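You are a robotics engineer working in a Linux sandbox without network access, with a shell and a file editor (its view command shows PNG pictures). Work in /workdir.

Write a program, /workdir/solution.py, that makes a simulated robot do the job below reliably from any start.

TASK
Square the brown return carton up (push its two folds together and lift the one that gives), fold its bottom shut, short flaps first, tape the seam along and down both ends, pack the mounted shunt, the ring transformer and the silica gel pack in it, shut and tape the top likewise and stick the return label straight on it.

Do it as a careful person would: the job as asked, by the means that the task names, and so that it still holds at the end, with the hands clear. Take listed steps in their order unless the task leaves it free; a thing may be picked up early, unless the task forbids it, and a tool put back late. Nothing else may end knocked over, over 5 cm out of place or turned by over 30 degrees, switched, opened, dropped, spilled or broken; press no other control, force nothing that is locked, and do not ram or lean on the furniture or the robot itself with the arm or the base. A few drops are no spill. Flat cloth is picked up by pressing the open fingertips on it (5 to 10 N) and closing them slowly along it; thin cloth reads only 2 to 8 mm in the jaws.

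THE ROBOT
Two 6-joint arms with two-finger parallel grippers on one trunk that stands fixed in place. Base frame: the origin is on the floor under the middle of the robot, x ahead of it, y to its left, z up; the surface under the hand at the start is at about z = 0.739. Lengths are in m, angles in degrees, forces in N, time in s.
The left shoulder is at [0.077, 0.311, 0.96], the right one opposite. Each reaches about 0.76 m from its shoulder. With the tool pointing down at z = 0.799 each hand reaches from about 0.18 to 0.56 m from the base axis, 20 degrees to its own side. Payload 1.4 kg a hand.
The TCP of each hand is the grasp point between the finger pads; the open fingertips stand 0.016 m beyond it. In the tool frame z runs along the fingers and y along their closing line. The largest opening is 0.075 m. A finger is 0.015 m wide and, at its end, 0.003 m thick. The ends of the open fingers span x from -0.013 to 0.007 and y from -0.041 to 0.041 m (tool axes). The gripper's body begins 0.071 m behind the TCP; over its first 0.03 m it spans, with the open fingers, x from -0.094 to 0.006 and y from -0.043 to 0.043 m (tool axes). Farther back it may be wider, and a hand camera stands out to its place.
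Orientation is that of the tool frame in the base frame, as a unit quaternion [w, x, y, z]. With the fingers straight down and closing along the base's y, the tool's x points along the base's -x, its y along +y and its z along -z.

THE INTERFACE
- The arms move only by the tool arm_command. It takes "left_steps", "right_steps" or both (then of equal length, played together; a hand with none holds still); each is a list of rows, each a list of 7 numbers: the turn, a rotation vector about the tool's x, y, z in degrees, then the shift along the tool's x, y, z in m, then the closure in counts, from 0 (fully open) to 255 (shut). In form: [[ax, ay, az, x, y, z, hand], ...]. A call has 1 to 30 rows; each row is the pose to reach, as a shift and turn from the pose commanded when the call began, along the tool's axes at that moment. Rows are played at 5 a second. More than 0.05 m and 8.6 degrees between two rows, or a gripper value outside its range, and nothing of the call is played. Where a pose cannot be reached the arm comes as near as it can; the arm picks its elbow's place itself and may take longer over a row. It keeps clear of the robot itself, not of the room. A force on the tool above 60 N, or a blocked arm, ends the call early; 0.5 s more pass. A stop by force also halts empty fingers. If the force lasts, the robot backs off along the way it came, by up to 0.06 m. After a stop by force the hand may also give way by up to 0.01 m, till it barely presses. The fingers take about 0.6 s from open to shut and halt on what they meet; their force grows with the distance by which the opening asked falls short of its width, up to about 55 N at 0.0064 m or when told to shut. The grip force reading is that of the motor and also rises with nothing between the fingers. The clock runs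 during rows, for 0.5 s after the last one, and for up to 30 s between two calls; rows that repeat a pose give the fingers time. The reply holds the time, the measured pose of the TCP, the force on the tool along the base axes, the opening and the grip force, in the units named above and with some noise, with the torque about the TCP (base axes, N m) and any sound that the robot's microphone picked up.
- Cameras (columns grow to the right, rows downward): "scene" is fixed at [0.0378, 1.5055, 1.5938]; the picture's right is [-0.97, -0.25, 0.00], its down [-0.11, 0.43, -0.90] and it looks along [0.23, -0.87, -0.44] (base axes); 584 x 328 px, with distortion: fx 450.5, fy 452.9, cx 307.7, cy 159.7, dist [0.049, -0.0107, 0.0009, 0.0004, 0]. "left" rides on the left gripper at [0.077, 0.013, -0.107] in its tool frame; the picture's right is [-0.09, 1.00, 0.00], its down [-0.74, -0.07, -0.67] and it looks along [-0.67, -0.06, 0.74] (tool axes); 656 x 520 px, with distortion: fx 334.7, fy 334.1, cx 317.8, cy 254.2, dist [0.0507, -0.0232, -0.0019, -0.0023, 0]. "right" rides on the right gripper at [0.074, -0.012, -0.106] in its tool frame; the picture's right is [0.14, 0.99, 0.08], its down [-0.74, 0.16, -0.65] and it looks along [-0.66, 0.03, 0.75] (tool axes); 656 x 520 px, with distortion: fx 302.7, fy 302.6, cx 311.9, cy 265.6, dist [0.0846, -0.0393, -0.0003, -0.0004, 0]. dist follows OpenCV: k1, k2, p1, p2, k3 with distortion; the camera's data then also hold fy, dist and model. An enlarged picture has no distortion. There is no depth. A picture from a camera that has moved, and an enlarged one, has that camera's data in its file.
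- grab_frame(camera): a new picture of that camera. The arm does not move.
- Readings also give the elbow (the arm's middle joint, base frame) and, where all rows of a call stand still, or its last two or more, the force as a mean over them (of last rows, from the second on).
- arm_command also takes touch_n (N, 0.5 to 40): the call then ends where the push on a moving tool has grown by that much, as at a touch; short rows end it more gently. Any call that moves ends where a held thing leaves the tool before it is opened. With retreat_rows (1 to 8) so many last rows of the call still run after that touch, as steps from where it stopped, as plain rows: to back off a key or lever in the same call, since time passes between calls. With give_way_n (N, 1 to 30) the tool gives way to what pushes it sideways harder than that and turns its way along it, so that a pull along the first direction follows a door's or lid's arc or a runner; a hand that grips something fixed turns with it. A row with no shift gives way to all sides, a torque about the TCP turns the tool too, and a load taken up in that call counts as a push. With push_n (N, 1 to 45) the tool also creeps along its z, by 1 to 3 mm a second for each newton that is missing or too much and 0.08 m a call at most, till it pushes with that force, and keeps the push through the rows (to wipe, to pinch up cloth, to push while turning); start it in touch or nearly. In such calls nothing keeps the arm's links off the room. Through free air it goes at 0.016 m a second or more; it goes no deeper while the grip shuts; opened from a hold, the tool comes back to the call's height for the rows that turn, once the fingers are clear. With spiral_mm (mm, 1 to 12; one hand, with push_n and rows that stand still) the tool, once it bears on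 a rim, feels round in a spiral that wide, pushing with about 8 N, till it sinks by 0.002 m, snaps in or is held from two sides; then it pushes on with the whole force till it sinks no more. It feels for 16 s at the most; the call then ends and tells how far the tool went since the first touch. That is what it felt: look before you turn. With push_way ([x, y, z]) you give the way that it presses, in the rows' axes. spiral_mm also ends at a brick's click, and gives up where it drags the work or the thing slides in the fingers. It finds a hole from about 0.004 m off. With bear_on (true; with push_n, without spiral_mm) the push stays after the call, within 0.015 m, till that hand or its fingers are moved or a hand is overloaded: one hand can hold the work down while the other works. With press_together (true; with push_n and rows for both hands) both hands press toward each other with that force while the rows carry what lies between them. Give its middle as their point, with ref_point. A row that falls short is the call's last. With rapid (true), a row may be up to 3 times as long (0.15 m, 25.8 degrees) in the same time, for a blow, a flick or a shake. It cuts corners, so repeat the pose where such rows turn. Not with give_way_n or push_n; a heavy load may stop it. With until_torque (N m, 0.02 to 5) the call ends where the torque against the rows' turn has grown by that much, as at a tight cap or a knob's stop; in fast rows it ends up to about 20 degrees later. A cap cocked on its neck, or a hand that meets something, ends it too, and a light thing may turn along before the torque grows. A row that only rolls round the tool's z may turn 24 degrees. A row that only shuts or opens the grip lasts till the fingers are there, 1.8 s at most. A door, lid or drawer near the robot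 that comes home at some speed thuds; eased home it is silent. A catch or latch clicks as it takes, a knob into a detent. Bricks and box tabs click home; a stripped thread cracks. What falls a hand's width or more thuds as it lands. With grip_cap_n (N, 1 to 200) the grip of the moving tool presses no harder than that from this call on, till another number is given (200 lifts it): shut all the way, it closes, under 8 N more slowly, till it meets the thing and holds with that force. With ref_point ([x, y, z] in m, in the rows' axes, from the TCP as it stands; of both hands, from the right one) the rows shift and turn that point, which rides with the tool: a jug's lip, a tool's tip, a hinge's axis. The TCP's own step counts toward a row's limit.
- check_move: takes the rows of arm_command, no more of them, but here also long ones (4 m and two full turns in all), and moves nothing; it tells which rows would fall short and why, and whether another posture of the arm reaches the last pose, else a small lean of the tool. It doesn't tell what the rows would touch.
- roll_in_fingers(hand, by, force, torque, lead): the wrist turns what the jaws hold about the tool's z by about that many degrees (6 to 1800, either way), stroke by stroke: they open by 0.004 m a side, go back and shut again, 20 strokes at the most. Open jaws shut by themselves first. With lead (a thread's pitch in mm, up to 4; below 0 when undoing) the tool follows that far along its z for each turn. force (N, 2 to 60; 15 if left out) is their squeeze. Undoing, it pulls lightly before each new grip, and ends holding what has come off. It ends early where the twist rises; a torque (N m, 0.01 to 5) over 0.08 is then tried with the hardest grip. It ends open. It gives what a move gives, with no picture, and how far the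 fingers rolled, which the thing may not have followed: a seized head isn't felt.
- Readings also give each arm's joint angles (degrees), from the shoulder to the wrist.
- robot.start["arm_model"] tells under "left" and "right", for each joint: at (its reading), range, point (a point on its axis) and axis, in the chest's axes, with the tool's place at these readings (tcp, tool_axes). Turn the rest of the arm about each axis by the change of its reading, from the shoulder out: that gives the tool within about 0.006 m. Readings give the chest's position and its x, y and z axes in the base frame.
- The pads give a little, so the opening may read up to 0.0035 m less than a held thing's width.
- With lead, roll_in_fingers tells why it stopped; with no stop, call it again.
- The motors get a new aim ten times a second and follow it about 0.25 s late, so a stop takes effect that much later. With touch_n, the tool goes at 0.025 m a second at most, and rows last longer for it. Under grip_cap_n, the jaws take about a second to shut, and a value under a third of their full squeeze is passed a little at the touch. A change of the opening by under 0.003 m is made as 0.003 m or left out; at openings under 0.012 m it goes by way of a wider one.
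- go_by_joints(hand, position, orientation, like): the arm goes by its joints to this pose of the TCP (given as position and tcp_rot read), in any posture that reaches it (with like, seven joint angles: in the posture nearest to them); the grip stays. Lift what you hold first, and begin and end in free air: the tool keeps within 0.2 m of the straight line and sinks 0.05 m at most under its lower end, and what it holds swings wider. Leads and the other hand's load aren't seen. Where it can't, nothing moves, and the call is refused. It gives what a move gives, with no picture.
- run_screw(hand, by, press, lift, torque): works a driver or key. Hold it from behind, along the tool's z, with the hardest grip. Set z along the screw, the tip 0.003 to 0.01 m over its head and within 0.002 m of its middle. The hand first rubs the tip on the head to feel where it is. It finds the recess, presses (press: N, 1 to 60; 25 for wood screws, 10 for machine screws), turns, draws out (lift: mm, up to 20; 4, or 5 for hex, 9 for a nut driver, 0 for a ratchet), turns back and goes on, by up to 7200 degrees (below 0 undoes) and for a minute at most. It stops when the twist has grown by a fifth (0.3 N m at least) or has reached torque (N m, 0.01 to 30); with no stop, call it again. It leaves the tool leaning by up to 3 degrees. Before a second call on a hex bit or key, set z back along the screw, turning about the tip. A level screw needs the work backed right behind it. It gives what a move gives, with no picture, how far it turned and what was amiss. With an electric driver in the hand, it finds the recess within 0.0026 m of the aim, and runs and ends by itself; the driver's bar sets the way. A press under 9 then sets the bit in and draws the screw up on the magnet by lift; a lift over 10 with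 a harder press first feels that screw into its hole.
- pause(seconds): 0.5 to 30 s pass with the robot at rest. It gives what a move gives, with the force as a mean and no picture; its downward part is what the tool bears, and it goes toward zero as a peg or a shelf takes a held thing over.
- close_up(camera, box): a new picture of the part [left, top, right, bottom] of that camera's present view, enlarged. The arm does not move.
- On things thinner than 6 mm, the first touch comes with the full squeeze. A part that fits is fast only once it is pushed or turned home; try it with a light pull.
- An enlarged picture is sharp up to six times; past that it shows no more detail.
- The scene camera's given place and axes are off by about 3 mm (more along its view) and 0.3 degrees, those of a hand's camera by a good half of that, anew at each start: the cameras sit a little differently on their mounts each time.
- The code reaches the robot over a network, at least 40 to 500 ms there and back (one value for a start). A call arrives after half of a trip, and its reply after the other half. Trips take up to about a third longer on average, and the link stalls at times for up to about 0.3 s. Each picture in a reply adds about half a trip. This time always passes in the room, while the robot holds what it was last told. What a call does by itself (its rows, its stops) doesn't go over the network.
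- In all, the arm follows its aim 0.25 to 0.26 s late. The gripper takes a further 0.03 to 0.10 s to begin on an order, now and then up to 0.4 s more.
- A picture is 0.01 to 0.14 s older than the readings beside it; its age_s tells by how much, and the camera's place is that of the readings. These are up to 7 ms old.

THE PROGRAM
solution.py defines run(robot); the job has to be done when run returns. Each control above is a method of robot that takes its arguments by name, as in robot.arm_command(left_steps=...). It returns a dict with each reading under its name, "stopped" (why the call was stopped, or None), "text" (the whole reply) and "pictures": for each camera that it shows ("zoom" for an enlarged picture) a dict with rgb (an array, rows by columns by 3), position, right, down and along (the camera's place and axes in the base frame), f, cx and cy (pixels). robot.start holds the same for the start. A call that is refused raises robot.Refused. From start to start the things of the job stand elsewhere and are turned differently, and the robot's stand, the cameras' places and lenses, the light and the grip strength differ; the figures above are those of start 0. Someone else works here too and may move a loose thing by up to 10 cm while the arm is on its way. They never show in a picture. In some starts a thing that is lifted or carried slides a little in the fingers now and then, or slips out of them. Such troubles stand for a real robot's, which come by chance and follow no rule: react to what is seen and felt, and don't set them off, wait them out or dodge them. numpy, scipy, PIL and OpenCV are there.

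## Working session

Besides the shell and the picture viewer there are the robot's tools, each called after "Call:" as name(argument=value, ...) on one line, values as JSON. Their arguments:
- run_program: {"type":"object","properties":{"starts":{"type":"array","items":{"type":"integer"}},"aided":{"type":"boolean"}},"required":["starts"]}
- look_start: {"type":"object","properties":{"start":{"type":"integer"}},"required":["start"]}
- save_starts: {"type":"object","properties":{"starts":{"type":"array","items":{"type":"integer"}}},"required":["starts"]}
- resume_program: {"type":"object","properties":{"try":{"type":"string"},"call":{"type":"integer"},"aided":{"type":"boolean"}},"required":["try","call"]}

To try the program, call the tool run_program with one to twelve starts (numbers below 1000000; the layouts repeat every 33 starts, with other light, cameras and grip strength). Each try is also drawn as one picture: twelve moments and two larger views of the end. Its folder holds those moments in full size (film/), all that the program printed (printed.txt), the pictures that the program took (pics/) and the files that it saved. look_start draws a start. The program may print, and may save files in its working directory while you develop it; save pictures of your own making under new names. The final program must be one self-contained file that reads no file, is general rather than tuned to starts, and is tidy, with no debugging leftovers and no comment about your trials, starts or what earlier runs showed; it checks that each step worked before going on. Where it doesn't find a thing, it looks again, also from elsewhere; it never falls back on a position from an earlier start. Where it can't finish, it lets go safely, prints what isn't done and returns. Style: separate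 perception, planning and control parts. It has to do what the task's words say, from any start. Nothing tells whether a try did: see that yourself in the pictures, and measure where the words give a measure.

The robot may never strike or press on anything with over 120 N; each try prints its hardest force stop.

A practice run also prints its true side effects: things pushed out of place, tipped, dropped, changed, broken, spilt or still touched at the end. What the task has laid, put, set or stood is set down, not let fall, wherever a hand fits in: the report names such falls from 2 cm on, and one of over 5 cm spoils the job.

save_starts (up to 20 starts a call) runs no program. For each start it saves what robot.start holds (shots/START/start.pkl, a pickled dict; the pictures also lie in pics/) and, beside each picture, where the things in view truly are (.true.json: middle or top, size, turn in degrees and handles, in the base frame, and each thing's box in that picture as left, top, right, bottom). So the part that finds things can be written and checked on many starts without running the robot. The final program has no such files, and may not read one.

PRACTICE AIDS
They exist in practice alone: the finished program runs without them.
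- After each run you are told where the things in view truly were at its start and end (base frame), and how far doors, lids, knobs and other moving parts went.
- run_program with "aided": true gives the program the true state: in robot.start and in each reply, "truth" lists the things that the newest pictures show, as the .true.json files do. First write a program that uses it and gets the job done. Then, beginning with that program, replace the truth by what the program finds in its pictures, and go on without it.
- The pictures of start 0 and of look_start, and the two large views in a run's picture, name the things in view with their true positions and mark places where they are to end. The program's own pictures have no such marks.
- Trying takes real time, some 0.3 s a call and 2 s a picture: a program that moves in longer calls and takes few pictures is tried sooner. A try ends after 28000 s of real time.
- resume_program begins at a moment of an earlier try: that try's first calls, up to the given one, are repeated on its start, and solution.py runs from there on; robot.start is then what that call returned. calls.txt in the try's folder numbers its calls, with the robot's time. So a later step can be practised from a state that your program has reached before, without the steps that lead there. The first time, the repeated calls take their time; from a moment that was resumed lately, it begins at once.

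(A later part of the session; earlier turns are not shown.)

Call:
run_program(starts=[218,235,237,246,253,254,255,256,258,260,261,262], aided=true)

```text
start 218: the program ran to its end; ended at 1960 s after 883 calls; force stops 0; side effects: ret gel broken; picture: runs/082_start218/film.png
truly, at the start (base frame, m): brown return carton middle [0.414, 0.092, 0.748], turned -3.0 degrees; mounted shunt middle [0.296, 0.326, 0.76], turned 106.0 degrees; brown return carton inside top [0.411, 0.043, 0.824], turned -3.0 degrees; ring transformer middle [0.443, 0.341, 0.765], turned 140.0 degrees; silica gel pack middle [0.393, 0.477, 0.759], turned -63.0 degrees; return label middle [0.677, -0.362, 0.821], turned -66.0 degrees; brown return carton left bottom flap middle [0.374, 0.004, 0.754], turned to 0.0 degrees (shut 90.0, open 0.0); brown return carton left top flap middle [0.384, 0.184, 0.754], turned to 0.0 degrees (shut 90.0, open 0.0); brown return carton front bottom flap middle [0.408, -0.002, 0.748], turned to 0.0 degrees (shut 90.0, open 0.0); brown return carton front top flap middle [0.419, 0.186, 0.748], turned to 0.0 degrees (shut 90.0, open 0.0); brown return carton left wall middle [0.379, 0.094, 0.754], turned to 2.0 degrees (shut 90.0, open 0.0); brown return carton back top flap middle [0.569, 0.177, 0.757], turned to 0.0 degrees (shut 90.0, open 0.0); brown return carton back bottom flap middle [0.558, -0.01, 0.757], turned to 0.0 degrees (shut 90.0, open 0.0); red tape gun middle [0.539, -0.181, 0.775], turned 9.0 degrees; brown return carton back wall middle [0.563, 0.084, 0.757], turned to 178.0 degrees (shut 90.0, open 0.0); brown return carton right top flap middle [0.604, 0.171, 0.75], turned to -0.0 degrees (shut 90.0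, open 0.0)
truly, at the end (base frame, m): brown return carton middle [0.438, -0.017, 0.803], turned 156.0 degrees; brown return carton inside top [0.469, 0.053, 0.754], turned 156.0 degrees; return label middle [0.469, 0.076, 0.861], turned 66.0 degrees; brown return carton right top flap middle [0.4, 0.086, 0.855], turned to 90.0 degrees (shut 90.0, open 0.0); brown return carton right wall middle [0.364, 0.101, 0.803], turned to 87.5 degrees (shut 90.0, open 0.0); brown return carton back top flap middle [0.479, 0.091, 0.859], turned to 90.3 degrees (shut 90.0, open 0.0); brown return carton back wall middle [0.495, 0.126, 0.803], turned to 92.5 degrees (shut 90.0, open 0.0); red tape gun middle [0.541, -0.184, 0.775], turned 8.0 degrees; brown return carton front top flap middle [0.453, 0.018, 0.859], turned to 90.2 degrees (shut 90.0, open 0.0)
truly, parts that move: brown return carton left bottom flap turns from 90 (shut) to 0 (open) degrees: 0 at the start, -0.1 to 159 on the way, 89.7 at the end; brown return carton left top flap turns from 90 (shut) to 0 (open) degrees: 0 at the start, -6.5 to 153 on the way, 92.5 at the end; brown return carton front bottom flap turns from 90 (shut) to 0 (open) degrees: 0 at the start, -2.7 to 90.4 on the way, 90 at the end; brown return carton front top flap turns from 90 (shut) to 0 (open) degrees: 0 at the start, -6.9 to 90.4 on the way, 90.2 at the end; brown return carton left wall turns from 90 (shut) to 0 (open) degrees: 2 at the start, 2 to 135 on the way, 87.5 at the end; brown return carton back top flap turns from 90 (shut) to 0 (open) degrees: 0 at the start, -6.5 to 90.4 on the way, 90.3 at the end; brown return carton back bottom flap turns from 90 (shut) to 0 (open) degrees: 0 at the start, -4.4 to 90.4 on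 the way, 90 at the end; brown return carton back wall turns from 90 (shut) to 0 (open) degrees: 178 at the start, 45 to 178 on the way, 92.5 at the end
Trouble while trying to pack the mounted shunt: a move was stopped: stopped in row 4 (left hand): the held thing left the tool; the commanded pose is now the measured one.
DONE
real 2508 cpu 138

start 235: the program ran to its end; ended at 2068 s after 844 calls; force stops 0; side effects: none; picture: runs/082_start235/film.png
truly, at the start (base frame, m): brown return carton middle [0.449, 0.084, 0.747], turned -79.0 degrees; mounted shunt middle [0.529, 0.278, 0.76], turned 79.0 degrees; brown return carton inside top [0.4, 0.074, 0.823], turned -79.0 degrees; ring transformer middle [0.458, 0.356, 0.762], turned 175.0 degrees; silica gel pack middle [0.72, 0.2, 0.759], turned 60.0 degrees; return label middle [0.582, -0.502, 0.82], turned -98.0 degrees; brown return carton back bottom flap middle [0.386, -0.082, 0.756], turned to 0.0 degrees (shut 90.0, open 0.0); brown return carton front bottom flap middle [0.357, 0.065, 0.747], turned to 0.0 degrees (shut 90.0, open 0.0); brown return carton back wall middle [0.478, -0.063, 0.756], turned to 178.0 degrees (shut 90.0, open 0.0); brown return carton left bottom flap middle [0.354, 0.101, 0.753], turned to 0.0 degrees (shut 90.0, open 0.0); red tape gun middle [0.418, -0.29, 0.774], turned 10.0 degrees; brown return carton left wall middle [0.442, 0.118, 0.753], turned to 2.0 degrees (shut 90.0, open 0.0); brown return carton back top flap middle [0.57, -0.044, 0.756], turned to 0.0 degrees (shut 90.0, open 0.0); brown return carton front top flap middle [0.541, 0.103, 0.747], turned to 0.0 degrees (shut 90.0, open 0.0); brown return carton left top flap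 middle [0.53, 0.136, 0.753], turned to 0.0 degrees (shut 90.0, open 0.0)
truly, at the end (base frame, m): brown return carton middle [0.422, -0.122, 0.802], turned 150.0 degrees; return label middle [0.442, -0.071, 0.86], turned -121.0 degrees; red tape gun middle [0.418, -0.289, 0.774], turned 10.0 degrees; brown return carton front top flap middle [0.441, -0.089, 0.858], turned to 90.3 degrees (shut 90.0, open 0.0); brown return carton left top flap middle [0.521, -0.092, 0.851], turned to 94.1 degrees (shut 90.0, open 0.0); brown return carton right top flap middle [0.394, -0.015, 0.849], turned to 96.9 degrees (shut 90.0, open 0.0); label feeder middle [0.608, -0.506, 0.782], turned -98.0 degrees; brown return carton front bottom flap middle [0.441, -0.089, 0.747], turned to 90.0 degrees (shut 90.0, open 0.0); brown return carton right wall middle [0.361, 0.003, 0.802], turned to 87.4 degrees (shut 90.0, open 0.0); brown return carton back top flap middle [0.474, -0.018, 0.858], turned to 90.4 degrees (shut 90.0, open 0.0)
truly, parts that move: brown return carton back bottom flap turns from 90 (shut) to 0 (open) degrees: 0 at the start, -3.9 to 90.4 on the way, 90 at the end; brown return carton front bottom flap turns from 90 (shut) to 0 (open) degrees: 0 at the start, -2.6 to 90.4 on the way, 90 at the end; brown return carton back wall turns from 90 (shut) to 0 (open) degrees: 178 at the start, 45 to 178 on the way, 92.6 at the end; brown return carton left bottom flap turns from 90 (shut) to 0 (open) degrees: 0 at the start, 0 to 160.4 on the way, 89.7 at the end; brown return carton left wall turns from 90 (shut) to 0 (open) degrees: 2 at the start, 2 to 135 on the way, 87.4 at the end; brown return carton back top flap turns from 90 (shut) to 0 (open) degrees: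 0 at the start, -6.4 to 90.5 on the way, 90.4 at the end; brown return carton front top flap turns from 90 (shut) to 0 (open) degrees: 0 at the start, -7.8 to 90.4 on the way, 90.3 at the end; brown return carton left top flap turns from 90 (shut) to 0 (open) degrees: 0 at the start, -3.2 to 157.8 on the way, 94.1 at the end
Trouble while trying to pack the ring transformer: the ring transformer is not in the hand.
DONE
real 2584 cpu 126

start 237: the program ran to its end; ended at 2711 s after 1113 calls; force stops 0; side effects: ret label feed tipped; picture: runs/082_start237/film.png
truly, at the start (base frame, m): brown return carton middle [0.529, 0.043, 0.746], turned -118.0 degrees; mounted shunt middle [0.541, 0.314, 0.758], turned -90.0 degrees; brown return carton inside top [0.485, 0.066, 0.823], turned -118.0 degrees; ring transformer middle [0.761, 0.179, 0.761], turned -79.0 degrees; silica gel pack middle [0.443, 0.252, 0.758], turned 95.0 degrees; return label middle [0.401, -0.562, 0.819], turned -84.0 degrees; brown return carton right bottom flap middle [0.362, -0.079, 0.748], turned to -0.0 degrees (shut 90.0, open 0.0); brown return carton back bottom flap middle [0.375, -0.046, 0.755], turned to 0.0 degrees (shut 90.0, open 0.0); brown return carton back wall middle [0.458, -0.09, 0.755], turned to 178.0 degrees (shut 90.0, open 0.0); brown return carton front bottom flap middle [0.446, 0.087, 0.746], turned to 0.0 degrees (shut 90.0, open 0.0); brown return carton back top flap middle [0.541, -0.133, 0.755], turned to 0.0 degrees (shut 90.0, open 0.0); brown return carton left bottom flap middle [0.465, 0.116, 0.752], turned to 0.0 degrees (shut 90.0, open 0.0); brown return carton left wall middle [0.545, 0.074, 0.752], turned to 2.0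 degrees (shut 90.0, open 0.0); brown return carton front top flap middle [0.611, -0.001, 0.746], turned to 0.0 degrees (shut 90.0, open 0.0); red tape gun middle [0.495, -0.338, 0.773], turned -24.0 degrees; brown return carton left top flap middle [0.624, 0.032, 0.752], turned to 0.0 degrees (shut 90.0, open 0.0)
truly, at the end (base frame, m): brown return carton middle [0.414, -0.113, 0.801], turned 153.0 degrees; return label middle [0.468, -0.157, 0.801], turned -10.0 degrees; label feeder middle [0.451, -0.192, 0.803], turned -10.0 degrees; red tape gun middle [0.495, -0.337, 0.773], turned -25.0 degrees; brown return carton front top flap middle [0.432, -0.079, 0.857], turned to 90.2 degrees (shut 90.0, open 0.0); brown return carton left top flap middle [0.511, -0.078, 0.853], turned to 90.8 degrees (shut 90.0, open 0.0); brown return carton right top flap middle [0.382, -0.008, 0.849], turned to 96.5 degrees (shut 90.0, open 0.0); brown return carton right wall middle [0.347, 0.008, 0.801], turned to 87.5 degrees (shut 90.0, open 0.0); brown return carton front bottom flap middle [0.432, -0.079, 0.746], turned to 90.1 degrees (shut 90.0, open 0.0)
truly, parts that move: brown return carton right bottom flap turns from 90 (shut) to 0 (open) degrees: -0 at the start, -0.3 to 157.7 on the way, 89.7 at the end; brown return carton back bottom flap turns from 90 (shut) to 0 (open) degrees: 0 at the start, -5.1 to 90.4 on the way, 90 at the end; brown return carton back wall turns from 90 (shut) to 0 (open) degrees: 178 at the start, 45 to 178 on the way, 92.6 at the end; brown return carton front bottom flap turns from 90 (shut) to 0 (open) degrees: 0 at the start, -2.8 to 90.5 on the way, 90.1 at the end; brown return carton back top flap turns from 90 (shut) to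 0 (open) degrees: 0 at the start, -7.2 to 90.4 on the way, 90.4 at the end; brown return carton left bottom flap turns from 90 (shut) to 0 (open) degrees: 0 at the start, 0 to 163.2 on the way, 89.7 at the end; brown return carton left wall turns from 90 (shut) to 0 (open) degrees: 2 at the start, 2 to 135 on the way, 87.5 at the end; brown return carton front top flap turns from 90 (shut) to 0 (open) degrees: 0 at the start, -7.5 to 90.4 on the way, 90.2 at the end
Trouble while trying to stick the label on: the label is not on the carton.
Trouble while trying to stick the label on: a move was stopped: stopped in row 24 (right hand): the held thing left the tool; the commanded pose is now the measured one.
Trouble while trying to stick the label on: the return label was not found.
Trouble while trying to stick the label on: the return label was not found.
Trouble while trying to stick the label on: the return label was not found.
Trouble while trying to stick the label on: the return label was not found.
Trouble while trying to stick the label on: the return label was not found.
Trouble while trying to stick the label on: the return label was not found.
FAILED 12 stick the label on
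DONE
real 3197 cpu 257

start 246: the program ran to its end; ended at 2037 s after 912 calls; force stops 0; side effects: none; picture: runs/082_start246/film.png
truly, at the start (base frame, m): brown return carton middle [0.378, 0.081, 0.734], turned -114.0 degrees; mounted shunt middle [0.488, 0.464, 0.748], turned -1.0 degrees; brown return carton inside top [0.332, 0.102, 0.811], turned -114.0 degrees; ring transformer middle [0.411, 0.304, 0.751], turned 142.0 degrees; silica gel pack middle [0.543, 0.232, 0.747], turned -172.0 degrees; return label middle [0.467, -0.486, 0.808], turned -99.0 degrees; brown return carton back bottom flap middle [0.23, -0.017, 0.743], turned to 0.0 degrees (shut 90.0, open 0.0); brown return carton back wall middle [0.316, -0.056, 0.743], turned to 178.0 degrees (shut 90.0, open 0.0); brown return carton back top flap middle [0.401, -0.094, 0.743], turned to 0.0 degrees (shut 90.0, open 0.0); brown return carton left bottom flap middle [0.31, 0.15, 0.741], turned to 0.0 degrees (shut 90.0, open 0.0); brown return carton front bottom flap middle [0.292, 0.12, 0.734], turned to 0.0 degrees (shut 90.0, open 0.0); brown return carton left wall middle [0.392, 0.113, 0.741], turned to 2.0 degrees (shut 90.0, open 0.0); brown return carton front top flap middle [0.463, 0.042, 0.734], turned to 0.0 degrees (shut 90.0, open 0.0); brown return carton left top flap middle [0.474, 0.076, 0.741], turned to 0.0 degrees (shut 90.0, open 0.0); red tape gun middle [0.388, -0.322, 0.761], turned -1.0 degrees
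truly, at the end (base frame, m): brown return carton middle [0.408, -0.108, 0.79], turned 151.0 degrees; return label middle [0.431, -0.059, 0.847], turned -121.0 degrees; red tape gun middle [0.388, -0.322, 0.761], turned -2.0 degrees; label feeder middle [0.492, -0.49, 0.77], turned -99.0 degrees; brown return carton front top flap middle [0.427, -0.074, 0.845], turned to 90.2 degrees (shut 90.0, open 0.0); brown return carton left top flap middle [0.507, -0.077, 0.841], turned to 90.3 degrees (shut 90.0, open 0.0); brown return carton right top flap middle [0.38, -0.002, 0.839], turned to 94.5 degrees (shut 90.0, open 0.0); brown return carton right wall middle [0.346, 0.015, 0.79], turned to 88.1 degrees (shut 90.0, open 0.0)
truly, parts that move: brown return carton back bottom flap turns from 90 (shut) to 0 (open) degrees: 0 at the start, -6.1 to 90.3 on the way, 90 at the end; brown return carton back wall turns from 90 (shut) to 0 (open) degrees: 178 at the start, 45 to 178 on the way, 91.9 at the end; brown return carton back top flap turns from 90 (shut) to 0 (open) degrees: 0 at the start, -5.9 to 90.4 on the way, 90.3 at the end; brown return carton left bottom flap turns from 90 (shut) to 0 (open) degrees: 0 at the start, 0 to 159.8 on the way, 89.7 at the end; brown return carton front bottom flap turns from 90 (shut) to 0 (open) degrees: 0 at the start, -2.8 to 90.4 on the way, 90 at the end; brown return carton left wall turns from 90 (shut) to 0 (open) degrees: 2 at the start, 2 to 135 on the way, 88.1 at the end; brown return carton front top flap turns from 90 (shut) to 0 (open) degrees: 0 at the start, -6.9 to 90.3 on the way, 90.2 at the end; brown return carton left top flap turns from 90 (shut) to 0 (open) degrees: 0 at the start, -5.6 to 142 on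 the way, 90.3 at the end
Trouble while trying to square the carton up: the fingertip does not find the lower flap.
DONE
real 2564 cpu 126

start 253: the program ran to its end; ended at 1923 s after 827 calls; force stops 0; side effects: ret ring on the floor; ret shunt on the floor; picture: runs/082_start253/film.png
truly, at the start (base frame, m): brown return carton middle [0.454, 0.063, 0.75], turned -68.0 degrees; mounted shunt middle [0.437, 0.248, 0.764], turned -161.0 degrees; brown return carton inside top [0.408, 0.044, 0.826], turned -68.0 degrees; ring transformer middle [0.474, 0.457, 0.766], turned -148.0 degrees; silica gel pack middle [0.552, 0.314, 0.761], turned 55.0 degrees; return label middle [0.386, -0.498, 0.823], turned -65.0 degrees; brown return carton front bottom flap middle [0.367, 0.027, 0.75], turned to 0.0 degrees (shut 90.0, open 0.0); brown return carton back bottom flap middle [0.424, -0.112, 0.759], turned to 0.0 degrees (shut 90.0, open 0.0); brown return carton left bottom flap middle [0.357, 0.061, 0.756], turned to 0.0 degrees (shut 90.0, open 0.0); brown return carton back wall middle [0.511, -0.076, 0.759], turned to 178.0 degrees (shut 90.0, open 0.0); brown return carton left wall middle [0.441, 0.095, 0.756], turned to 2.0 degrees (shut 90.0, open 0.0); red tape gun middle [0.48, -0.27, 0.777], turned -16.0 degrees; brown return carton left top flap middle [0.524, 0.129, 0.756], turned to 0.0 degrees (shut 90.0, open 0.0); brown return carton front top flap middle [0.541, 0.098, 0.75], turned to 0.0 degrees (shut 90.0, open 0.0); brown return carton back top flap middle [0.598, -0.041, 0.759], turned to 0.0 degrees (shut 90.0, open 0.0)
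truly, at the end (base frame, m): brown return carton middle [0.546, 0.879, 0.163], turned 8.0 degrees; mounted shunt middle [0.826, 0.967, 0.023], turned -80.0 degrees; ring transformer middle [0.125, 0.116, 0.074], turned -44.0 degrees; silica gel pack middle [0.552, 0.314, 0.761], turned 55.0 degrees; return label middle [0.386, -0.498, 0.823], turned -65.0 degrees; red tape gun middle [0.297, -0.301, 0.777], turned -92.0 degrees; label feeder middle [0.409, -0.487, 0.785], turned -65.0 degrees
truly, parts that move: brown return carton front bottom flap turns from 90 (shut) to 0 (open) degrees: 0 at the start, -2.8 to 90.4 on the way, 90 at the end; brown return carton back bottom flap turns from 90 (shut) to 0 (open) degrees: 0 at the start, -6.1 to 90.4 on the way, 90.2 at the end; brown return carton left bottom flap turns from 90 (shut) to 0 (open) degrees: 0 at the start, 0 to 152.5 on the way, 89.9 at the end; brown return carton back wall turns from 90 (shut) to 0 (open) degrees: 178 at the start, 45 to 178 on the way, 92.3 at the end; brown return carton left wall turns from 90 (shut) to 0 (open) degrees: 2 at the start, 2 to 135 on the way, 87.7 at the end; brown return carton left top flap turns from 90 (shut) to 0 (open) degrees: 0 at the start, -3.4 to 0.1 on the way, -1 at the end; brown return carton front top flap turns from 90 (shut) to 0 (open) degrees: 0 at the start, -2.6 to 4.6 on the way, 0.8 at the end; brown return carton back top flap turns from 90 (shut) to 0 (open) degrees: 0 at the start, -0.8 to 4.1 on the way, 4.1 at the end
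lap.
Trouble while trying to pack the mounted shunt: the fingers missed the flap.
Trouble while trying to pack the mounted shunt: the fingers missed the flap.
Trouble while trying to pack the mounted shunt: the fingers missed the flap.
Trouble while trying to pack the mounted shunt: the fingers missed the flap.
Trouble while trying to pack the mounted shunt: the fingers missed the flap.
FAILED 6 pack the mounted shunt
Trouble while trying to pack the ring transformer: the carton has moved.
Trouble while trying to pack the ring transformer: the fingers missed the flap.
Trouble while trying to pack the ring transformer: the fingers missed the flap.
Trouble while trying to pack the ring transformer: the fingers missed the flap.
Trouble while trying to pack the ring transformer: the fingers missed the flap.
Trouble while trying to pack the ring transformer: the fingers missed the flap.
Trouble while trying to pack the ring transformer: the fingers missed the flap.
Trouble while trying to pack the ring transformer: the fingers missed the flap.
FAILED 7 pack the ring transformer
Trouble while trying to pack the silica gel pack: the carton has moved.
Trouble while trying to pack the silica gel pack: the fingers missed the flap.
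Trouble while trying to pack the silica gel pack: the fingers missed the flap.
Trouble while trying to pack the silica gel pack: the right arm fell short.
Trouble while trying to pack the silica gel pack: the right camera cannot get a view.
Trouble while trying to pack the silica gel pack: the right camera cannot get a view.
Trouble while trying to pack the silica gel pack: the right camera cannot get a view.
Trouble while trying to pack the silica gel pack: the right camera cannot get a view.
FAILED 8 pack the silica gel pack
Trouble while trying to fold the short top flaps: the carton has moved.
Trouble while trying to fold the short top flaps: the right camera cannot get a view.
Trouble while trying to fold the short top flaps: the right camera cannot get a view.
Trouble while trying to fold the short top flaps: the right camera cannot get a view.
Trouble while trying to fold the short top flaps: the right camera cannot get a view.
Trouble while trying to fold the short top flaps: the right camera cannot get a view.
Trouble while trying to fold the short top flaps: the right camera cannot get a view.
Trouble while trying to fold the short top flaps: the right camera cannot get a view.
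FAILED 9 fold the short top flaps
real 2083 cpu 112

start 254: the program ran to its end; ended at 1927 s after 821 calls; force stops 0; side effects: none; picture: runs/082_start254/film.png
truly, at the start (base frame, m): brown return carton middle [0.469, 0.102, 0.751], turned -114.0 degrees; mounted shunt middle [0.476, 0.313, 0.764], turned -121.0 degrees; brown return carton inside top [0.424, 0.123, 0.827], turned -114.0 degrees; ring transformer middle [0.37, 0.368, 0.767], turned 84.0 degrees; silica gel pack middle [0.275, 0.131, 0.762], turned 51.0 degrees; return label middle [0.479, -0.458, 0.824], turned -92.0 degrees; brown return carton right bottom flap middle [0.31, -0.029, 0.753], turned to -0.0 degrees (shut 90.0, open 0.0); brown return carton back bottom flap middle [0.321, 0.004, 0.76], turned to 0.0 degrees (shut 90.0, open 0.0); brown return carton left bottom flap middle [0.401, 0.171, 0.757], turned to 0.0 degrees (shut 90.0, open 0.0); brown return carton front bottom flap middle [0.383, 0.141, 0.751], turned to 0.0 degrees (shut 90.0, open 0.0); brown return carton back wall middle [0.407, -0.034, 0.76], turned to 178.0 degrees (shut 90.0, open 0.0); brown return carton left wall middle [0.483, 0.134, 0.757], turned to 2.0 degrees (shut 90.0, open 0.0); brown return carton back top flap middle [0.492, -0.073, 0.76], turned to 0.0 degrees (shut 90.0, open 0.0); brown return carton left top flap middle [0.565, 0.097, 0.757], turned to 0.0 degrees (shut 90.0, open 0.0); red tape gun middle [0.446, -0.266, 0.778], turned 2.0 degrees; brown return carton front top flap middle [0.554, 0.063, 0.751], turned to 0.0 degrees (shut 90.0, open 0.0)
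truly, at the end (base frame, m): brown return carton middle [0.42, -0.105, 0.806], turned 152.0 degrees; return label middle [0.44, -0.057, 0.864], turned -119.0 degrees; red tape gun middle [0.445, -0.266, 0.778], turned 1.0 degrees; label feeder middle [0.505, -0.459, 0.786], turned -92.0 degrees; brown return carton front top flap middle [0.438, -0.071, 0.862], turned to 90.3 degrees (shut 90.0, open 0.0); brown return carton left top flap middle [0.517, -0.071, 0.856], turned to 92.8 degrees (shut 90.0, open 0.0); brown return carton right top flap middle [0.388, 0.001, 0.855], turned to 94.9 degrees (shut 90.0, open 0.0); brown return carton right wall middle [0.354, 0.017, 0.806], turned to 87.4 degrees (shut 90.0, open 0.0); brown return carton front bottom flap middle [0.438, -0.071, 0.751], turned to 90.0 degrees (shut 90.0, open 0.0)
truly, parts that move: brown return carton right bottom flap turns from 90 (shut) to 0 (open) degrees: -0 at the start, -0.2 to 151.1 on the way, 89.7 at the end; brown return carton back bottom flap turns from 90 (shut) to 0 (open) degrees: 0 at the start, -5.3 to 90.4 on the way, 90 at the end; brown return carton left bottom flap turns from 90 (shut) to 0 (open) degrees: 0 at the start, 0 to 157.5 on the way, 89.7 at the end; brown return carton front bottom flap turns from 90 (shut) to 0 (open) degrees: 0 at the start, -2.7 to 90.4 on the way, 90 at the end; brown return carton back wall turns from 90 (shut) to 0 (open) degrees: 178 at the start, 45 to 178 on the way, 92.6 at the end; brown return carton left wall turns from 90 (shut) to 0 (open) degrees: 2 at the start, 2 to 135 on the way, 87.4 at the end; brown return carton back top flap turns from 90 (shut) to 0 (open) degrees: 0 at the start, -5.7 to 90.4 on the way, 90.4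 at the end; brown return carton left top flap turns from 90 (shut) to 0 (open) degrees: 0 at the start, -3.1 to 155.7 on the way, 92.8 at the end
DONE
real 2540 cpu 119

start 255: the program ran to its end; ended at 1937 s after 878 calls; force stops 0; side effects: none; picture: runs/082_start255/film.png
truly, at the start (base frame, m): brown return carton middle [0.417, 0.166, 0.743], turned -84.0 degrees; mounted shunt middle [0.405, 0.328, 0.756], turned 6.0 degrees; brown return carton inside top [0.368, 0.161, 0.82], turned -84.0 degrees; ring transformer middle [0.538, 0.474, 0.759], turned -177.0 degrees; silica gel pack middle [0.309, 0.492, 0.756], turned -82.0 degrees; return label middle [0.574, -0.335, 0.817], turned -84.0 degrees; brown return carton back bottom flap middle [0.339, 0.007, 0.752], turned to 0.0 degrees (shut 90.0, open 0.0); brown return carton left bottom flap middle [0.324, 0.192, 0.75], turned to 0.0 degrees (shut 90.0, open 0.0); brown return carton front bottom flap middle [0.324, 0.157, 0.743], turned to 0.0 degrees (shut 90.0, open 0.0); brown return carton back wall middle [0.433, 0.017, 0.752], turned to 178.0 degrees (shut 90.0, open 0.0); brown return carton left wall middle [0.414, 0.201, 0.75], turned to 2.0 degrees (shut 90.0, open 0.0); brown return carton left top flap middle [0.503, 0.21, 0.75], turned to 0.0 degrees (shut 90.0, open 0.0); brown return carton back top flap middle [0.526, 0.027, 0.752], turned to 0.0 degrees (shut 90.0, open 0.0); brown return carton front top flap middle [0.511, 0.176, 0.743], turned to 0.0 degrees (shut 90.0, open 0.0); red tape gun middle [0.461, -0.202, 0.771], turned 20.0 degrees
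truly, at the end (base frame, m): brown return carton middle [0.429, -0.01, 0.799], turned 153.0 degrees; return label middle [0.446, 0.038, 0.856], turned -118.0 degrees; brown return carton right top flap middle [0.396, 0.095, 0.85], turned to 91.0 degrees (shut 90.0, open 0.0); brown return carton right wall middle [0.362, 0.111, 0.799], turned to 87.4 degrees (shut 90.0, open 0.0); red tape gun middle [0.462, -0.2, 0.771], turned 20.0 degrees; brown return carton back top flap middle [0.476, 0.096, 0.854], turned to 90.3 degrees (shut 90.0, open 0.0); brown return carton back wall middle [0.493, 0.129, 0.799], turned to 92.6 degrees (shut 90.0, open 0.0); label feeder middle [0.6, -0.333, 0.779], turned -84.0 degrees; brown return carton front top flap middle [0.446, 0.024, 0.854], turned to 90.3 degrees (shut 90.0, open 0.0)
truly, parts that move: brown return carton back bottom flap turns from 90 (shut) to 0 (open) degrees: 0 at the start, -5.1 to 90.4 on the way, 90 at the end; brown return carton left bottom flap turns from 90 (shut) to 0 (open) degrees: 0 at the start, 0 to 151.7 on the way, 89.7 at the end; brown return carton front bottom flap turns from 90 (shut) to 0 (open) degrees: 0 at the start, -2.9 to 90.3 on the way, 90 at the end; brown return carton back wall turns from 90 (shut) to 0 (open) degrees: 178 at the start, 45 to 178 on the way, 92.6 at the end; brown return carton left wall turns from 90 (shut) to 0 (open) degrees: 2 at the start, 2 to 135 on the way, 87.4 at the end; brown return carton left top flap turns from 90 (shut) to 0 (open) degrees: 0 at the start, -3.9 to 157.7 on the way, 94.2 at the end; brown return carton back top flap turns from 90 (shut) to 0 (open) degrees: 0 at the start, -5.9 to 90.4 on the way, 90.3 at the end; brown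 return carton front top flap turns from 90 (shut) to 0 (open) degrees: 0 at the start, -7.7 to 90.4 on the way, 90.3 at the end
Trouble while trying to pack the ring transformer: a move was stopped: stopped in row 2 (left hand): the arm was blocked (forearm on something outside); the commanded pose is now the measured one.
DONE
real 2575 cpu 125

start 256: the program ran to its end; ended at 1917 s after 823 calls; force stops 0; side effects: none; picture: runs/082_start256/film.png
truly, at the start (base frame, m): brown return carton middle [0.35, 0.068, 0.733], turned -93.0 degrees; mounted shunt middle [0.51, 0.279, 0.746], turned 92.0 degrees; brown return carton inside top [0.3, 0.07, 0.81], turned -93.0 degrees; ring transformer middle [0.403, 0.275, 0.748], turned -37.0 degrees; silica gel pack middle [0.392, 0.42, 0.746], turned 66.0 degrees; return label middle [0.649, -0.419, 0.807], turned -107.0 degrees; brown return carton back bottom flap middle [0.249, -0.077, 0.742], turned to 0.0 degrees (shut 90.0, open 0.0); brown return carton back wall middle [0.343, -0.082, 0.742], turned to 178.0 degrees (shut 90.0, open 0.0); brown return carton front bottom flap middle [0.256, 0.072, 0.733], turned to 0.0 degrees (shut 90.0, open 0.0); brown return carton left bottom flap middle [0.262, 0.107, 0.74], turned to 0.0 degrees (shut 90.0, open 0.0); brown return carton left wall middle [0.351, 0.103, 0.74], turned to 2.0 degrees (shut 90.0, open 0.0); brown return carton back top flap middle [0.437, -0.086, 0.742], turned to 0.0 degrees (shut 90.0, open 0.0); brown return carton front top flap middle [0.444, 0.064, 0.733], turned to 0.0 degrees (shut 90.0, open 0.0); brown return carton left top flap middle [0.441, 0.099, 0.74], turned to 0.0 degrees (shut 90.0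, open 0.0); red tape gun middle [0.477, -0.253, 0.76], turned 17.0 degrees
truly, at the end (base frame, m): brown return carton middle [0.498, 0.089, 0.789], turned -28.0 degrees; return label middle [0.448, -0.001, 0.847], turned -119.0 degrees; red tape gun middle [0.479, -0.251, 0.76], turned 16.0 degrees; brown return carton left top flap middle [0.399, 0.056, 0.84], turned to 91.0 degrees (shut 90.0, open 0.0); brown return carton left wall middle [0.365, 0.073, 0.789], turned to 88.0 degrees (shut 90.0, open 0.0); brown return carton front top flap middle [0.48, 0.056, 0.844], turned to 90.3 degrees (shut 90.0, open 0.0); brown return carton back wall middle [0.429, -0.048, 0.789], turned to 92.0 degrees (shut 90.0, open 0.0); brown return carton back top flap middle [0.447, -0.015, 0.844], turned to 90.4 degrees (shut 90.0, open 0.0)
truly, parts that move: brown return carton back bottom flap turns from 90 (shut) to 0 (open) degrees: 0 at the start, -5.4 to 90.4 on the way, 90 at the end; brown return carton back wall turns from 90 (shut) to 0 (open) degrees: 178 at the start, 45 to 178 on the way, 92 at the end; brown return carton front bottom flap turns from 90 (shut) to 0 (open) degrees: 0 at the start, -2.7 to 90.3 on the way, 90 at the end; brown return carton left bottom flap turns from 90 (shut) to 0 (open) degrees: 0 at the start, 0 to 149.9 on the way, 89.7 at the end; brown return carton left wall turns from 90 (shut) to 0 (open) degrees: 2 at the start, 2 to 135 on the way, 88 at the end; brown return carton back top flap turns from 90 (shut) to 0 (open) degrees: 0 at the start, -7.8 to 90.5 on the way, 90.4 at the end; brown return carton front top flap turns from 90 (shut) to 0 (open) degrees: 0 at the start, -6.2 to 90.4 on the way, 90.3 at the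 end; brown return carton left top flap turns from 90 (shut) to 0 (open) degrees: 0 at the start, -4.2 to 144.1 on the way, 91 at the end
DONE
real 2610 cpu 117

start 258: the program ran to its end; ended at 1920 s after 855 calls; force stops 0; side effects: none; picture: runs/082_start258/film.png
truly, at the start (base frame, m): brown return carton middle [0.373, -0.071, 0.736], turned -111.0 degrees; mounted shunt middle [0.649, 0.01, 0.748], turned -27.0 degrees; brown return carton inside top [0.327, -0.054, 0.813], turned -111.0 degrees; ring transformer middle [0.452, 0.137, 0.751], turned 120.0 degrees; silica gel pack middle [0.613, 0.124, 0.747], turned 94.0 degrees; return label middle [0.503, -0.638, 0.809], turned -110.0 degrees; brown return carton back bottom flap middle [0.232, -0.178, 0.745], turned to 0.0 degrees (shut 90.0, open 0.0); brown return carton back wall middle [0.319, -0.211, 0.745], turned to 178.0 degrees (shut 90.0, open 0.0); brown return carton back top flap middle [0.407, -0.245, 0.745], turned to 0.0 degrees (shut 90.0, open 0.0); brown return carton front bottom flap middle [0.285, -0.038, 0.736], turned to 0.0 degrees (shut 90.0, open 0.0); brown return carton left bottom flap middle [0.301, -0.006, 0.742], turned to 0.0 degrees (shut 90.0, open 0.0); brown return carton left wall middle [0.385, -0.038, 0.742], turned to 2.0 degrees (shut 90.0, open 0.0); brown return carton front top flap middle [0.46, -0.105, 0.736], turned to 0.0 degrees (shut 90.0, open 0.0); brown return carton left top flap middle [0.469, -0.071, 0.742], turned to 0.0 degrees (shut 90.0, open 0.0); red tape gun middle [0.323, -0.429, 0.763], turned -23.0 degrees
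truly, at the end (base frame, m): brown return carton middle [0.431, -0.114, 0.792], turned 151.0 degrees; return label middle [0.449, -0.067, 0.849], turned -120.0 degrees; red tape gun middle [0.346, -0.429, 0.763], turned -39.0 degrees; brown return carton front top flap middle [0.449, -0.08, 0.847], turned to 90.3 degrees (shut 90.0, open 0.0); brown return carton left top flap middle [0.529, -0.082, 0.84], turned to 94.7 degrees (shut 90.0, open 0.0); brown return carton right top flap middle [0.401, -0.008, 0.84], turned to 94.3 degrees (shut 90.0, open 0.0); brown return carton right wall middle [0.367, 0.009, 0.792], turned to 87.5 degrees (shut 90.0, open 0.0)
truly, parts that move: brown return carton back bottom flap turns from 90 (shut) to 0 (open) degrees: 0 at the start, -4.3 to 90.4 on the way, 90 at the end; brown return carton back wall turns from 90 (shut) to 0 (open) degrees: 178 at the start, 45 to 178 on the way, 92.5 at the end; brown return carton back top flap turns from 90 (shut) to 0 (open) degrees: 0 at the start, -5.9 to 90.5 on the way, 90.4 at the end; brown return carton front bottom flap turns from 90 (shut) to 0 (open) degrees: 0 at the start, -2.6 to 90.5 on the way, 90 at the end; brown return carton left bottom flap turns from 90 (shut) to 0 (open) degrees: 0 at the start, -0.1 to 163.5 on the way, 89.7 at the end; brown return carton left wall turns from 90 (shut) to 0 (open) degrees: 2 at the start, 2 to 135 on the way, 87.5 at the end; brown return carton front top flap turns from 90 (shut) to 0 (open) degrees: 0 at the start, -7.2 to 90.5 on the way, 90.3 at the end; brown return carton left top flap turns from 90 (shut) to 0 (open) degrees: 0 at the start, -4.6 to 160.3 on the way, 94.7 at the end
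DONE
real 2437 cpu 124

start 260: the program ran to its end; ended at 2326 s after 896 calls; force stops 0; side effects: ret shunt was dropped, not set down; picture: runs/082_start260/film.png
truly, at the start (base frame, m): brown return carton middle [0.337, 0.128, 0.742], turned -64.0 degrees; mounted shunt middle [0.399, 0.391, 0.756], turned 96.0 degrees; brown return carton inside top [0.292, 0.107, 0.818], turned -64.0 degrees; ring transformer middle [0.516, 0.264, 0.759], turned 133.0 degrees; silica gel pack middle [0.442, 0.492, 0.755], turned 173.0 degrees; return label middle [0.641, -0.363, 0.815], turned -107.0 degrees; brown return carton back bottom flap middle [0.318, -0.048, 0.751], turned to 0.0 degrees (shut 90.0, open 0.0); brown return carton left wall middle [0.322, 0.16, 0.748], turned to 2.0 degrees (shut 90.0, open 0.0); brown return carton left top flap middle [0.403, 0.199, 0.748], turned to 0.0 degrees (shut 90.0, open 0.0); brown return carton back wall middle [0.402, -0.007, 0.751], turned to 178.0 degrees (shut 90.0, open 0.0); brown return carton front bottom flap middle [0.252, 0.087, 0.742], turned to 0.0 degrees (shut 90.0, open 0.0); brown return carton left bottom flap middle [0.241, 0.121, 0.748], turned to 0.0 degrees (shut 90.0, open 0.0); brown return carton front top flap middle [0.422, 0.169, 0.742], turned to 0.0 degrees (shut 90.0, open 0.0); brown return carton back top flap middle [0.487, 0.034, 0.751], turned to 0.0 degrees (shut 90.0, open 0.0); red tape gun middle [0.54, -0.171, 0.769], turned -5.0 degrees
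truly, at the end (base frame, m): brown return carton middle [0.509, 0.12, 0.797], turned -32.0 degrees; mounted shunt middle [0.603, 0.324, 0.755], turned 91.0 degrees; brown return carton inside top [0.469, 0.055, 0.748], turned -32.0 degrees; return label middle [0.447, 0.028, 0.855], turned -123.0 degrees; brown return carton left top flap middle [0.409, 0.093, 0.845], turned to 96.5 degrees (shut 90.0, open 0.0); brown return carton left wall middle [0.376, 0.111, 0.797], turned to 87.5 degrees (shut 90.0, open 0.0); brown return carton front top flap middle [0.489, 0.087, 0.853], turned to 90.4 degrees (shut 90.0, open 0.0); brown return carton left bottom flap middle [0.409, 0.093, 0.745], turned to 89.7 degrees (shut 90.0, open 0.0); brown return carton back top flap middle [0.454, 0.018, 0.853], turned to 90.2 degrees (shut 90.0, open 0.0); red tape gun middle [0.539, -0.17, 0.769], turned -6.0 degrees
truly, parts that move: brown return carton back bottom flap turns from 90 (shut) to 0 (open) degrees: 0 at the start, -6.7 to 90.4 on the way, 90 at the end; brown return carton left wall turns from 90 (shut) to 0 (open) degrees: 2 at the start, 2 to 135 on the way, 87.5 at the end; brown return carton left top flap turns from 90 (shut) to 0 (open) degrees: 0 at the start, -4.2 to 161.7 on the way, 96.5 at the end; brown return carton back wall turns from 90 (shut) to 0 (open) degrees: 178 at the start, 45 to 178 on the way, 92.5 at the end; brown return carton front bottom flap turns from 90 (shut) to 0 (open) degrees: 0 at the start, -2.8 to 90.4 on the way, 90 at the end; brown return carton left bottom flap turns from 90 (shut) to 0 (open) degrees: 0 at the start, 0 to 152.6 on the way, 89.7 at the end; brown return carton front top flap turns from 90 (shut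) to 0 (open) degrees: 0 at the start, -6.1 to 90.5 on the way, 90.4 at the end; brown return carton back top flap turns from 90 (shut) to 0 (open) degrees: 0 at the start, -7.3 to 90.4 on the way, 90.2 at the end
Trouble while trying to pack the mounted shunt: a move was stopped: stopped in row 10 (left hand): the held thing left the tool; the commanded pose is now the measured one.
Trouble while trying to pack the ring transformer: a move was stopped: stopped in row 8 (left hand): the held thing left the tool; the commanded pose is now the measured one.
Trouble while trying to pack the silica gel pack: a move was stopped: stopped in row 8 (left hand): the held thing left the tool; the commanded pose is now the measured one.
DONE
real 2986 cpu 142

start 261: the program ran to its end; ended at 2019 s after 813 calls; force stops 0; side effects: none; picture: runs/082_start261/film.png
truly, at the start (base frame, m): brown return carton middle [0.405, 0.128, 0.743], turned -91.0 degrees; mounted shunt middle [0.519, 0.299, 0.757], turned -19.0 degrees; brown return carton inside top [0.355, 0.129, 0.82], turned -91.0 degrees; ring transformer middle [0.303, 0.291, 0.759], turned -113.0 degrees; silica gel pack middle [0.621, 0.395, 0.755], turned 84.0 degrees; return label middle [0.628, -0.374, 0.817], turned -86.0 degrees; brown return carton back bottom flap middle [0.309, -0.021, 0.752], turned to 0.0 degrees (shut 90.0, open 0.0); brown return carton back wall middle [0.403, -0.022, 0.752], turned to 178.0 degrees (shut 90.0, open 0.0); brown return carton front bottom flap middle [0.311, 0.129, 0.743], turned to 0.0 degrees (shut 90.0, open 0.0); brown return carton left bottom flap middle [0.316, 0.164, 0.75], turned to 0.0 degrees (shut 90.0, open 0.0);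 brown return carton left wall middle [0.406, 0.163, 0.75], turned to 2.0 degrees (shut 90.0, open 0.0); brown return carton back top flap middle [0.497, -0.023, 0.752], turned to 0.0 degrees (shut 90.0, open 0.0); brown return carton left top flap middle [0.495, 0.162, 0.75], turned to 0.0 degrees (shut 90.0, open 0.0); red tape gun middle [0.408, -0.283, 0.771], turned 18.0 degrees; brown return carton front top flap middle [0.499, 0.127, 0.743], turned to 0.0 degrees (shut 90.0, open 0.0)
truly, at the end (base frame, m): brown return carton middle [0.416, -0.11, 0.799], turned 152.0 degrees; return label middle [0.438, -0.062, 0.856], turned -119.0 degrees; red tape gun middle [0.407, -0.282, 0.771], turned 18.0 degrees; brown return carton front top flap middle [0.434, -0.077, 0.854], turned to 90.3 degrees (shut 90.0, open 0.0); brown return carton left top flap middle [0.514, -0.078, 0.848], turned to 93.6 degrees (shut 90.0, open 0.0); brown return carton right top flap middle [0.386, -0.005, 0.85], turned to 90.7 degrees (shut 90.0, open 0.0); brown return carton right wall middle [0.352, 0.012, 0.799], turned to 87.4 degrees (shut 90.0, open 0.0); brown return carton front bottom flap middle [0.434, -0.077, 0.743], turned to 90.0 degrees (shut 90.0, open 0.0)
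truly, parts that move: brown return carton back bottom flap turns from 90 (shut) to 0 (open) degrees: 0 at the start, -5.4 to 90.3 on the way, 90 at the end; brown return carton back wall turns from 90 (shut) to 0 (open) degrees: 178 at the start, 45 to 178 on the way, 92.6 at the end; brown return carton front bottom flap turns from 90 (shut) to 0 (open) degrees: 0 at the start, -2.7 to 90.3 on the way, 90 at the end; brown return carton left bottom flap turns from 90 (shut) to 0 (open) degrees: 0 at the start, 0 to 151.2 on the way, 89.7 at the end; brown return carton left wall turns from 90 (shut) to 0 (open) degrees: 2 at the start, 2 to 135 on the way, 87.4 at the end; brown return carton back top flap turns from 90 (shut) to 0 (open) degrees: 0 at the start, -6.2 to 90.3 on the way, 90.3 at the end; brown return carton left top flap turns from 90 (shut) to 0 (open) degrees: 0 at the start, -4.6 to 156.8 on the way, 93.6 at the end; brown return carton front top flap turns from 90 (shut) to 0 (open) degrees: 0 at the start, -7.5 to 90.4 on the way, 90.3 at the end
DONE
real 2623 cpu 118

start 262: the program ran to its end; ended at 2971 s after 1296 calls; force stops 0; side effects: none; picture: runs/082_start262/film.png
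truly, at the start (base frame, m): brown return carton middle [0.514, 0.135, 0.742], turned -72.0 degrees; mounted shunt middle [0.544, 0.424, 0.757], turned -143.0 degrees; brown return carton inside top [0.467, 0.12, 0.819], turned -72.0 degrees; ring transformer middle [0.38, 0.368, 0.757], turned 31.0 degrees; silica gel pack middle [0.672, 0.479, 0.754], turned 23.0 degrees; return label middle [0.765, -0.398, 0.816], turned -56.0 degrees; brown return carton back bottom flap middle [0.472, -0.037, 0.751], turned to 0.0 degrees (shut 90.0, open 0.0); brown return carton front bottom flap middle [0.425, 0.106, 0.742], turned to 0.0 degrees (shut 90.0, open 0.0); brown return carton left bottom flap middle [0.418, 0.14, 0.749], turned to 0.0 degrees (shut 90.0, open 0.0); brown return carton right bottom flap middle [0.487, -0.069, 0.745], turned to -0.0 degrees (shut 90.0, open 0.0); brown return carton back wall middle [0.561, -0.007, 0.751], turned to 178.0 degrees (shut 90.0, open 0.0); brown return carton left wall middle [0.503, 0.169, 0.749], turned to 2.0 degrees (shut 90.0, open 0.0); red tape gun middle [0.566, -0.232, 0.769], turned 38.0 degrees; brown return carton back top flap middle [0.65, 0.023, 0.751], turned to 0.0 degrees (shut 90.0, open 0.0); brown return carton front top flap middle [0.603, 0.165, 0.742], turned to 0.0 degrees (shut 90.0, open 0.0); brown return carton left top flap middle [0.588, 0.197, 0.749], turned to 0.0 degrees (shut 90.0, open 0.0)
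truly, at the end (base frame, m): brown return carton middle [0.428, -0.043, 0.798], turned 150.0 degrees; ring transformer middle [0.38, 0.368, 0.757], turned 31.0 degrees; return label middle [0.448, -0.004, 0.856], turned 59.0 degrees; brown return carton right top flap middle [0.4, 0.064, 0.847], turned to 94.4 degrees (shut 90.0, open 0.0); brown return carton right wall middle [0.366, 0.081, 0.798], turned to 87.4 degrees (shut 90.0, open 0.0); brown return carton back top flap middle [0.48, 0.061, 0.853], turned to 90.4 degrees (shut 90.0, open 0.0); red tape gun middle [0.558, -0.242, 0.769], turned 39.0 degrees; brown return carton back wall middle [0.499, 0.094, 0.798], turned to 92.6 degrees (shut 90.0, open 0.0); brown return carton right bottom flap middle [0.4, 0.064, 0.746], turned to 89.7 degrees (shut 90.0, open 0.0); brown return carton front top flap middle [0.447, -0.01, 0.853], turned to 90.4 degrees (shut 90.0, open 0.0)
truly, parts that move: brown return carton back bottom flap turns from 90 (shut) to 0 (open) degrees: 0 at the start, -4.9 to 90.4 on the way, 90 at the end; brown return carton front bottom flap turns from 90 (shut) to 0 (open) degrees: 0 at the start, -2.8 to 90.4 on the way, 90 at the end; brown return carton left bottom flap turns from 90 (shut) to 0 (open) degrees: 0 at the start, 0 to 160 on the way, 89.7 at the end; brown return carton right bottom flap turns from 90 (shut) to 0 (open) degrees: -0 at the start, -0.7 to 154.1 on the way, 89.7 at the end; brown return carton back wall turns from 90 (shut) to 0 (open) degrees: 178 at the start, 45 to 178 on the way, 92.6 at the end; brown return carton left wall turns from 90 (shut) to 0 (open) degrees: 2 at the start, 2 to 135 on the way, 87.4 at the end; brown return carton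 back top flap turns from 90 (shut) to 0 (open) degrees: 0 at the start, -6 to 90.4 on the way, 90.4 at the end; brown return carton front top flap turns from 90 (shut) to 0 (open) degrees: 0 at the start, -6.9 to 90.6 on the way, 90.4 at the end
Trouble while trying to find the things: the silica gel pack was not found.
Trouble while trying to pack the ring transformer: no arm can reach the ring transformer.
Trouble while trying to pack the ring transformer: no arm can reach the ring transformer.
Trouble while trying to pack the ring transformer: no arm can reach the ring transformer.
Trouble while trying to pack the ring transformer: no arm can reach the ring transformer.
Trouble while trying to pack the ring transformer: no arm can reach the ring transformer.
Trouble while trying to pack the ring transformer: no arm can reach the ring transformer.
Trouble while trying to pack the ring transformer: no arm can reach the ring transformer.
Trouble while trying to pack the ring transformer: no arm can reach the ring transformer.
FAILED 7 pack the ring transformer
DONE
real 3245 cpu 215
```

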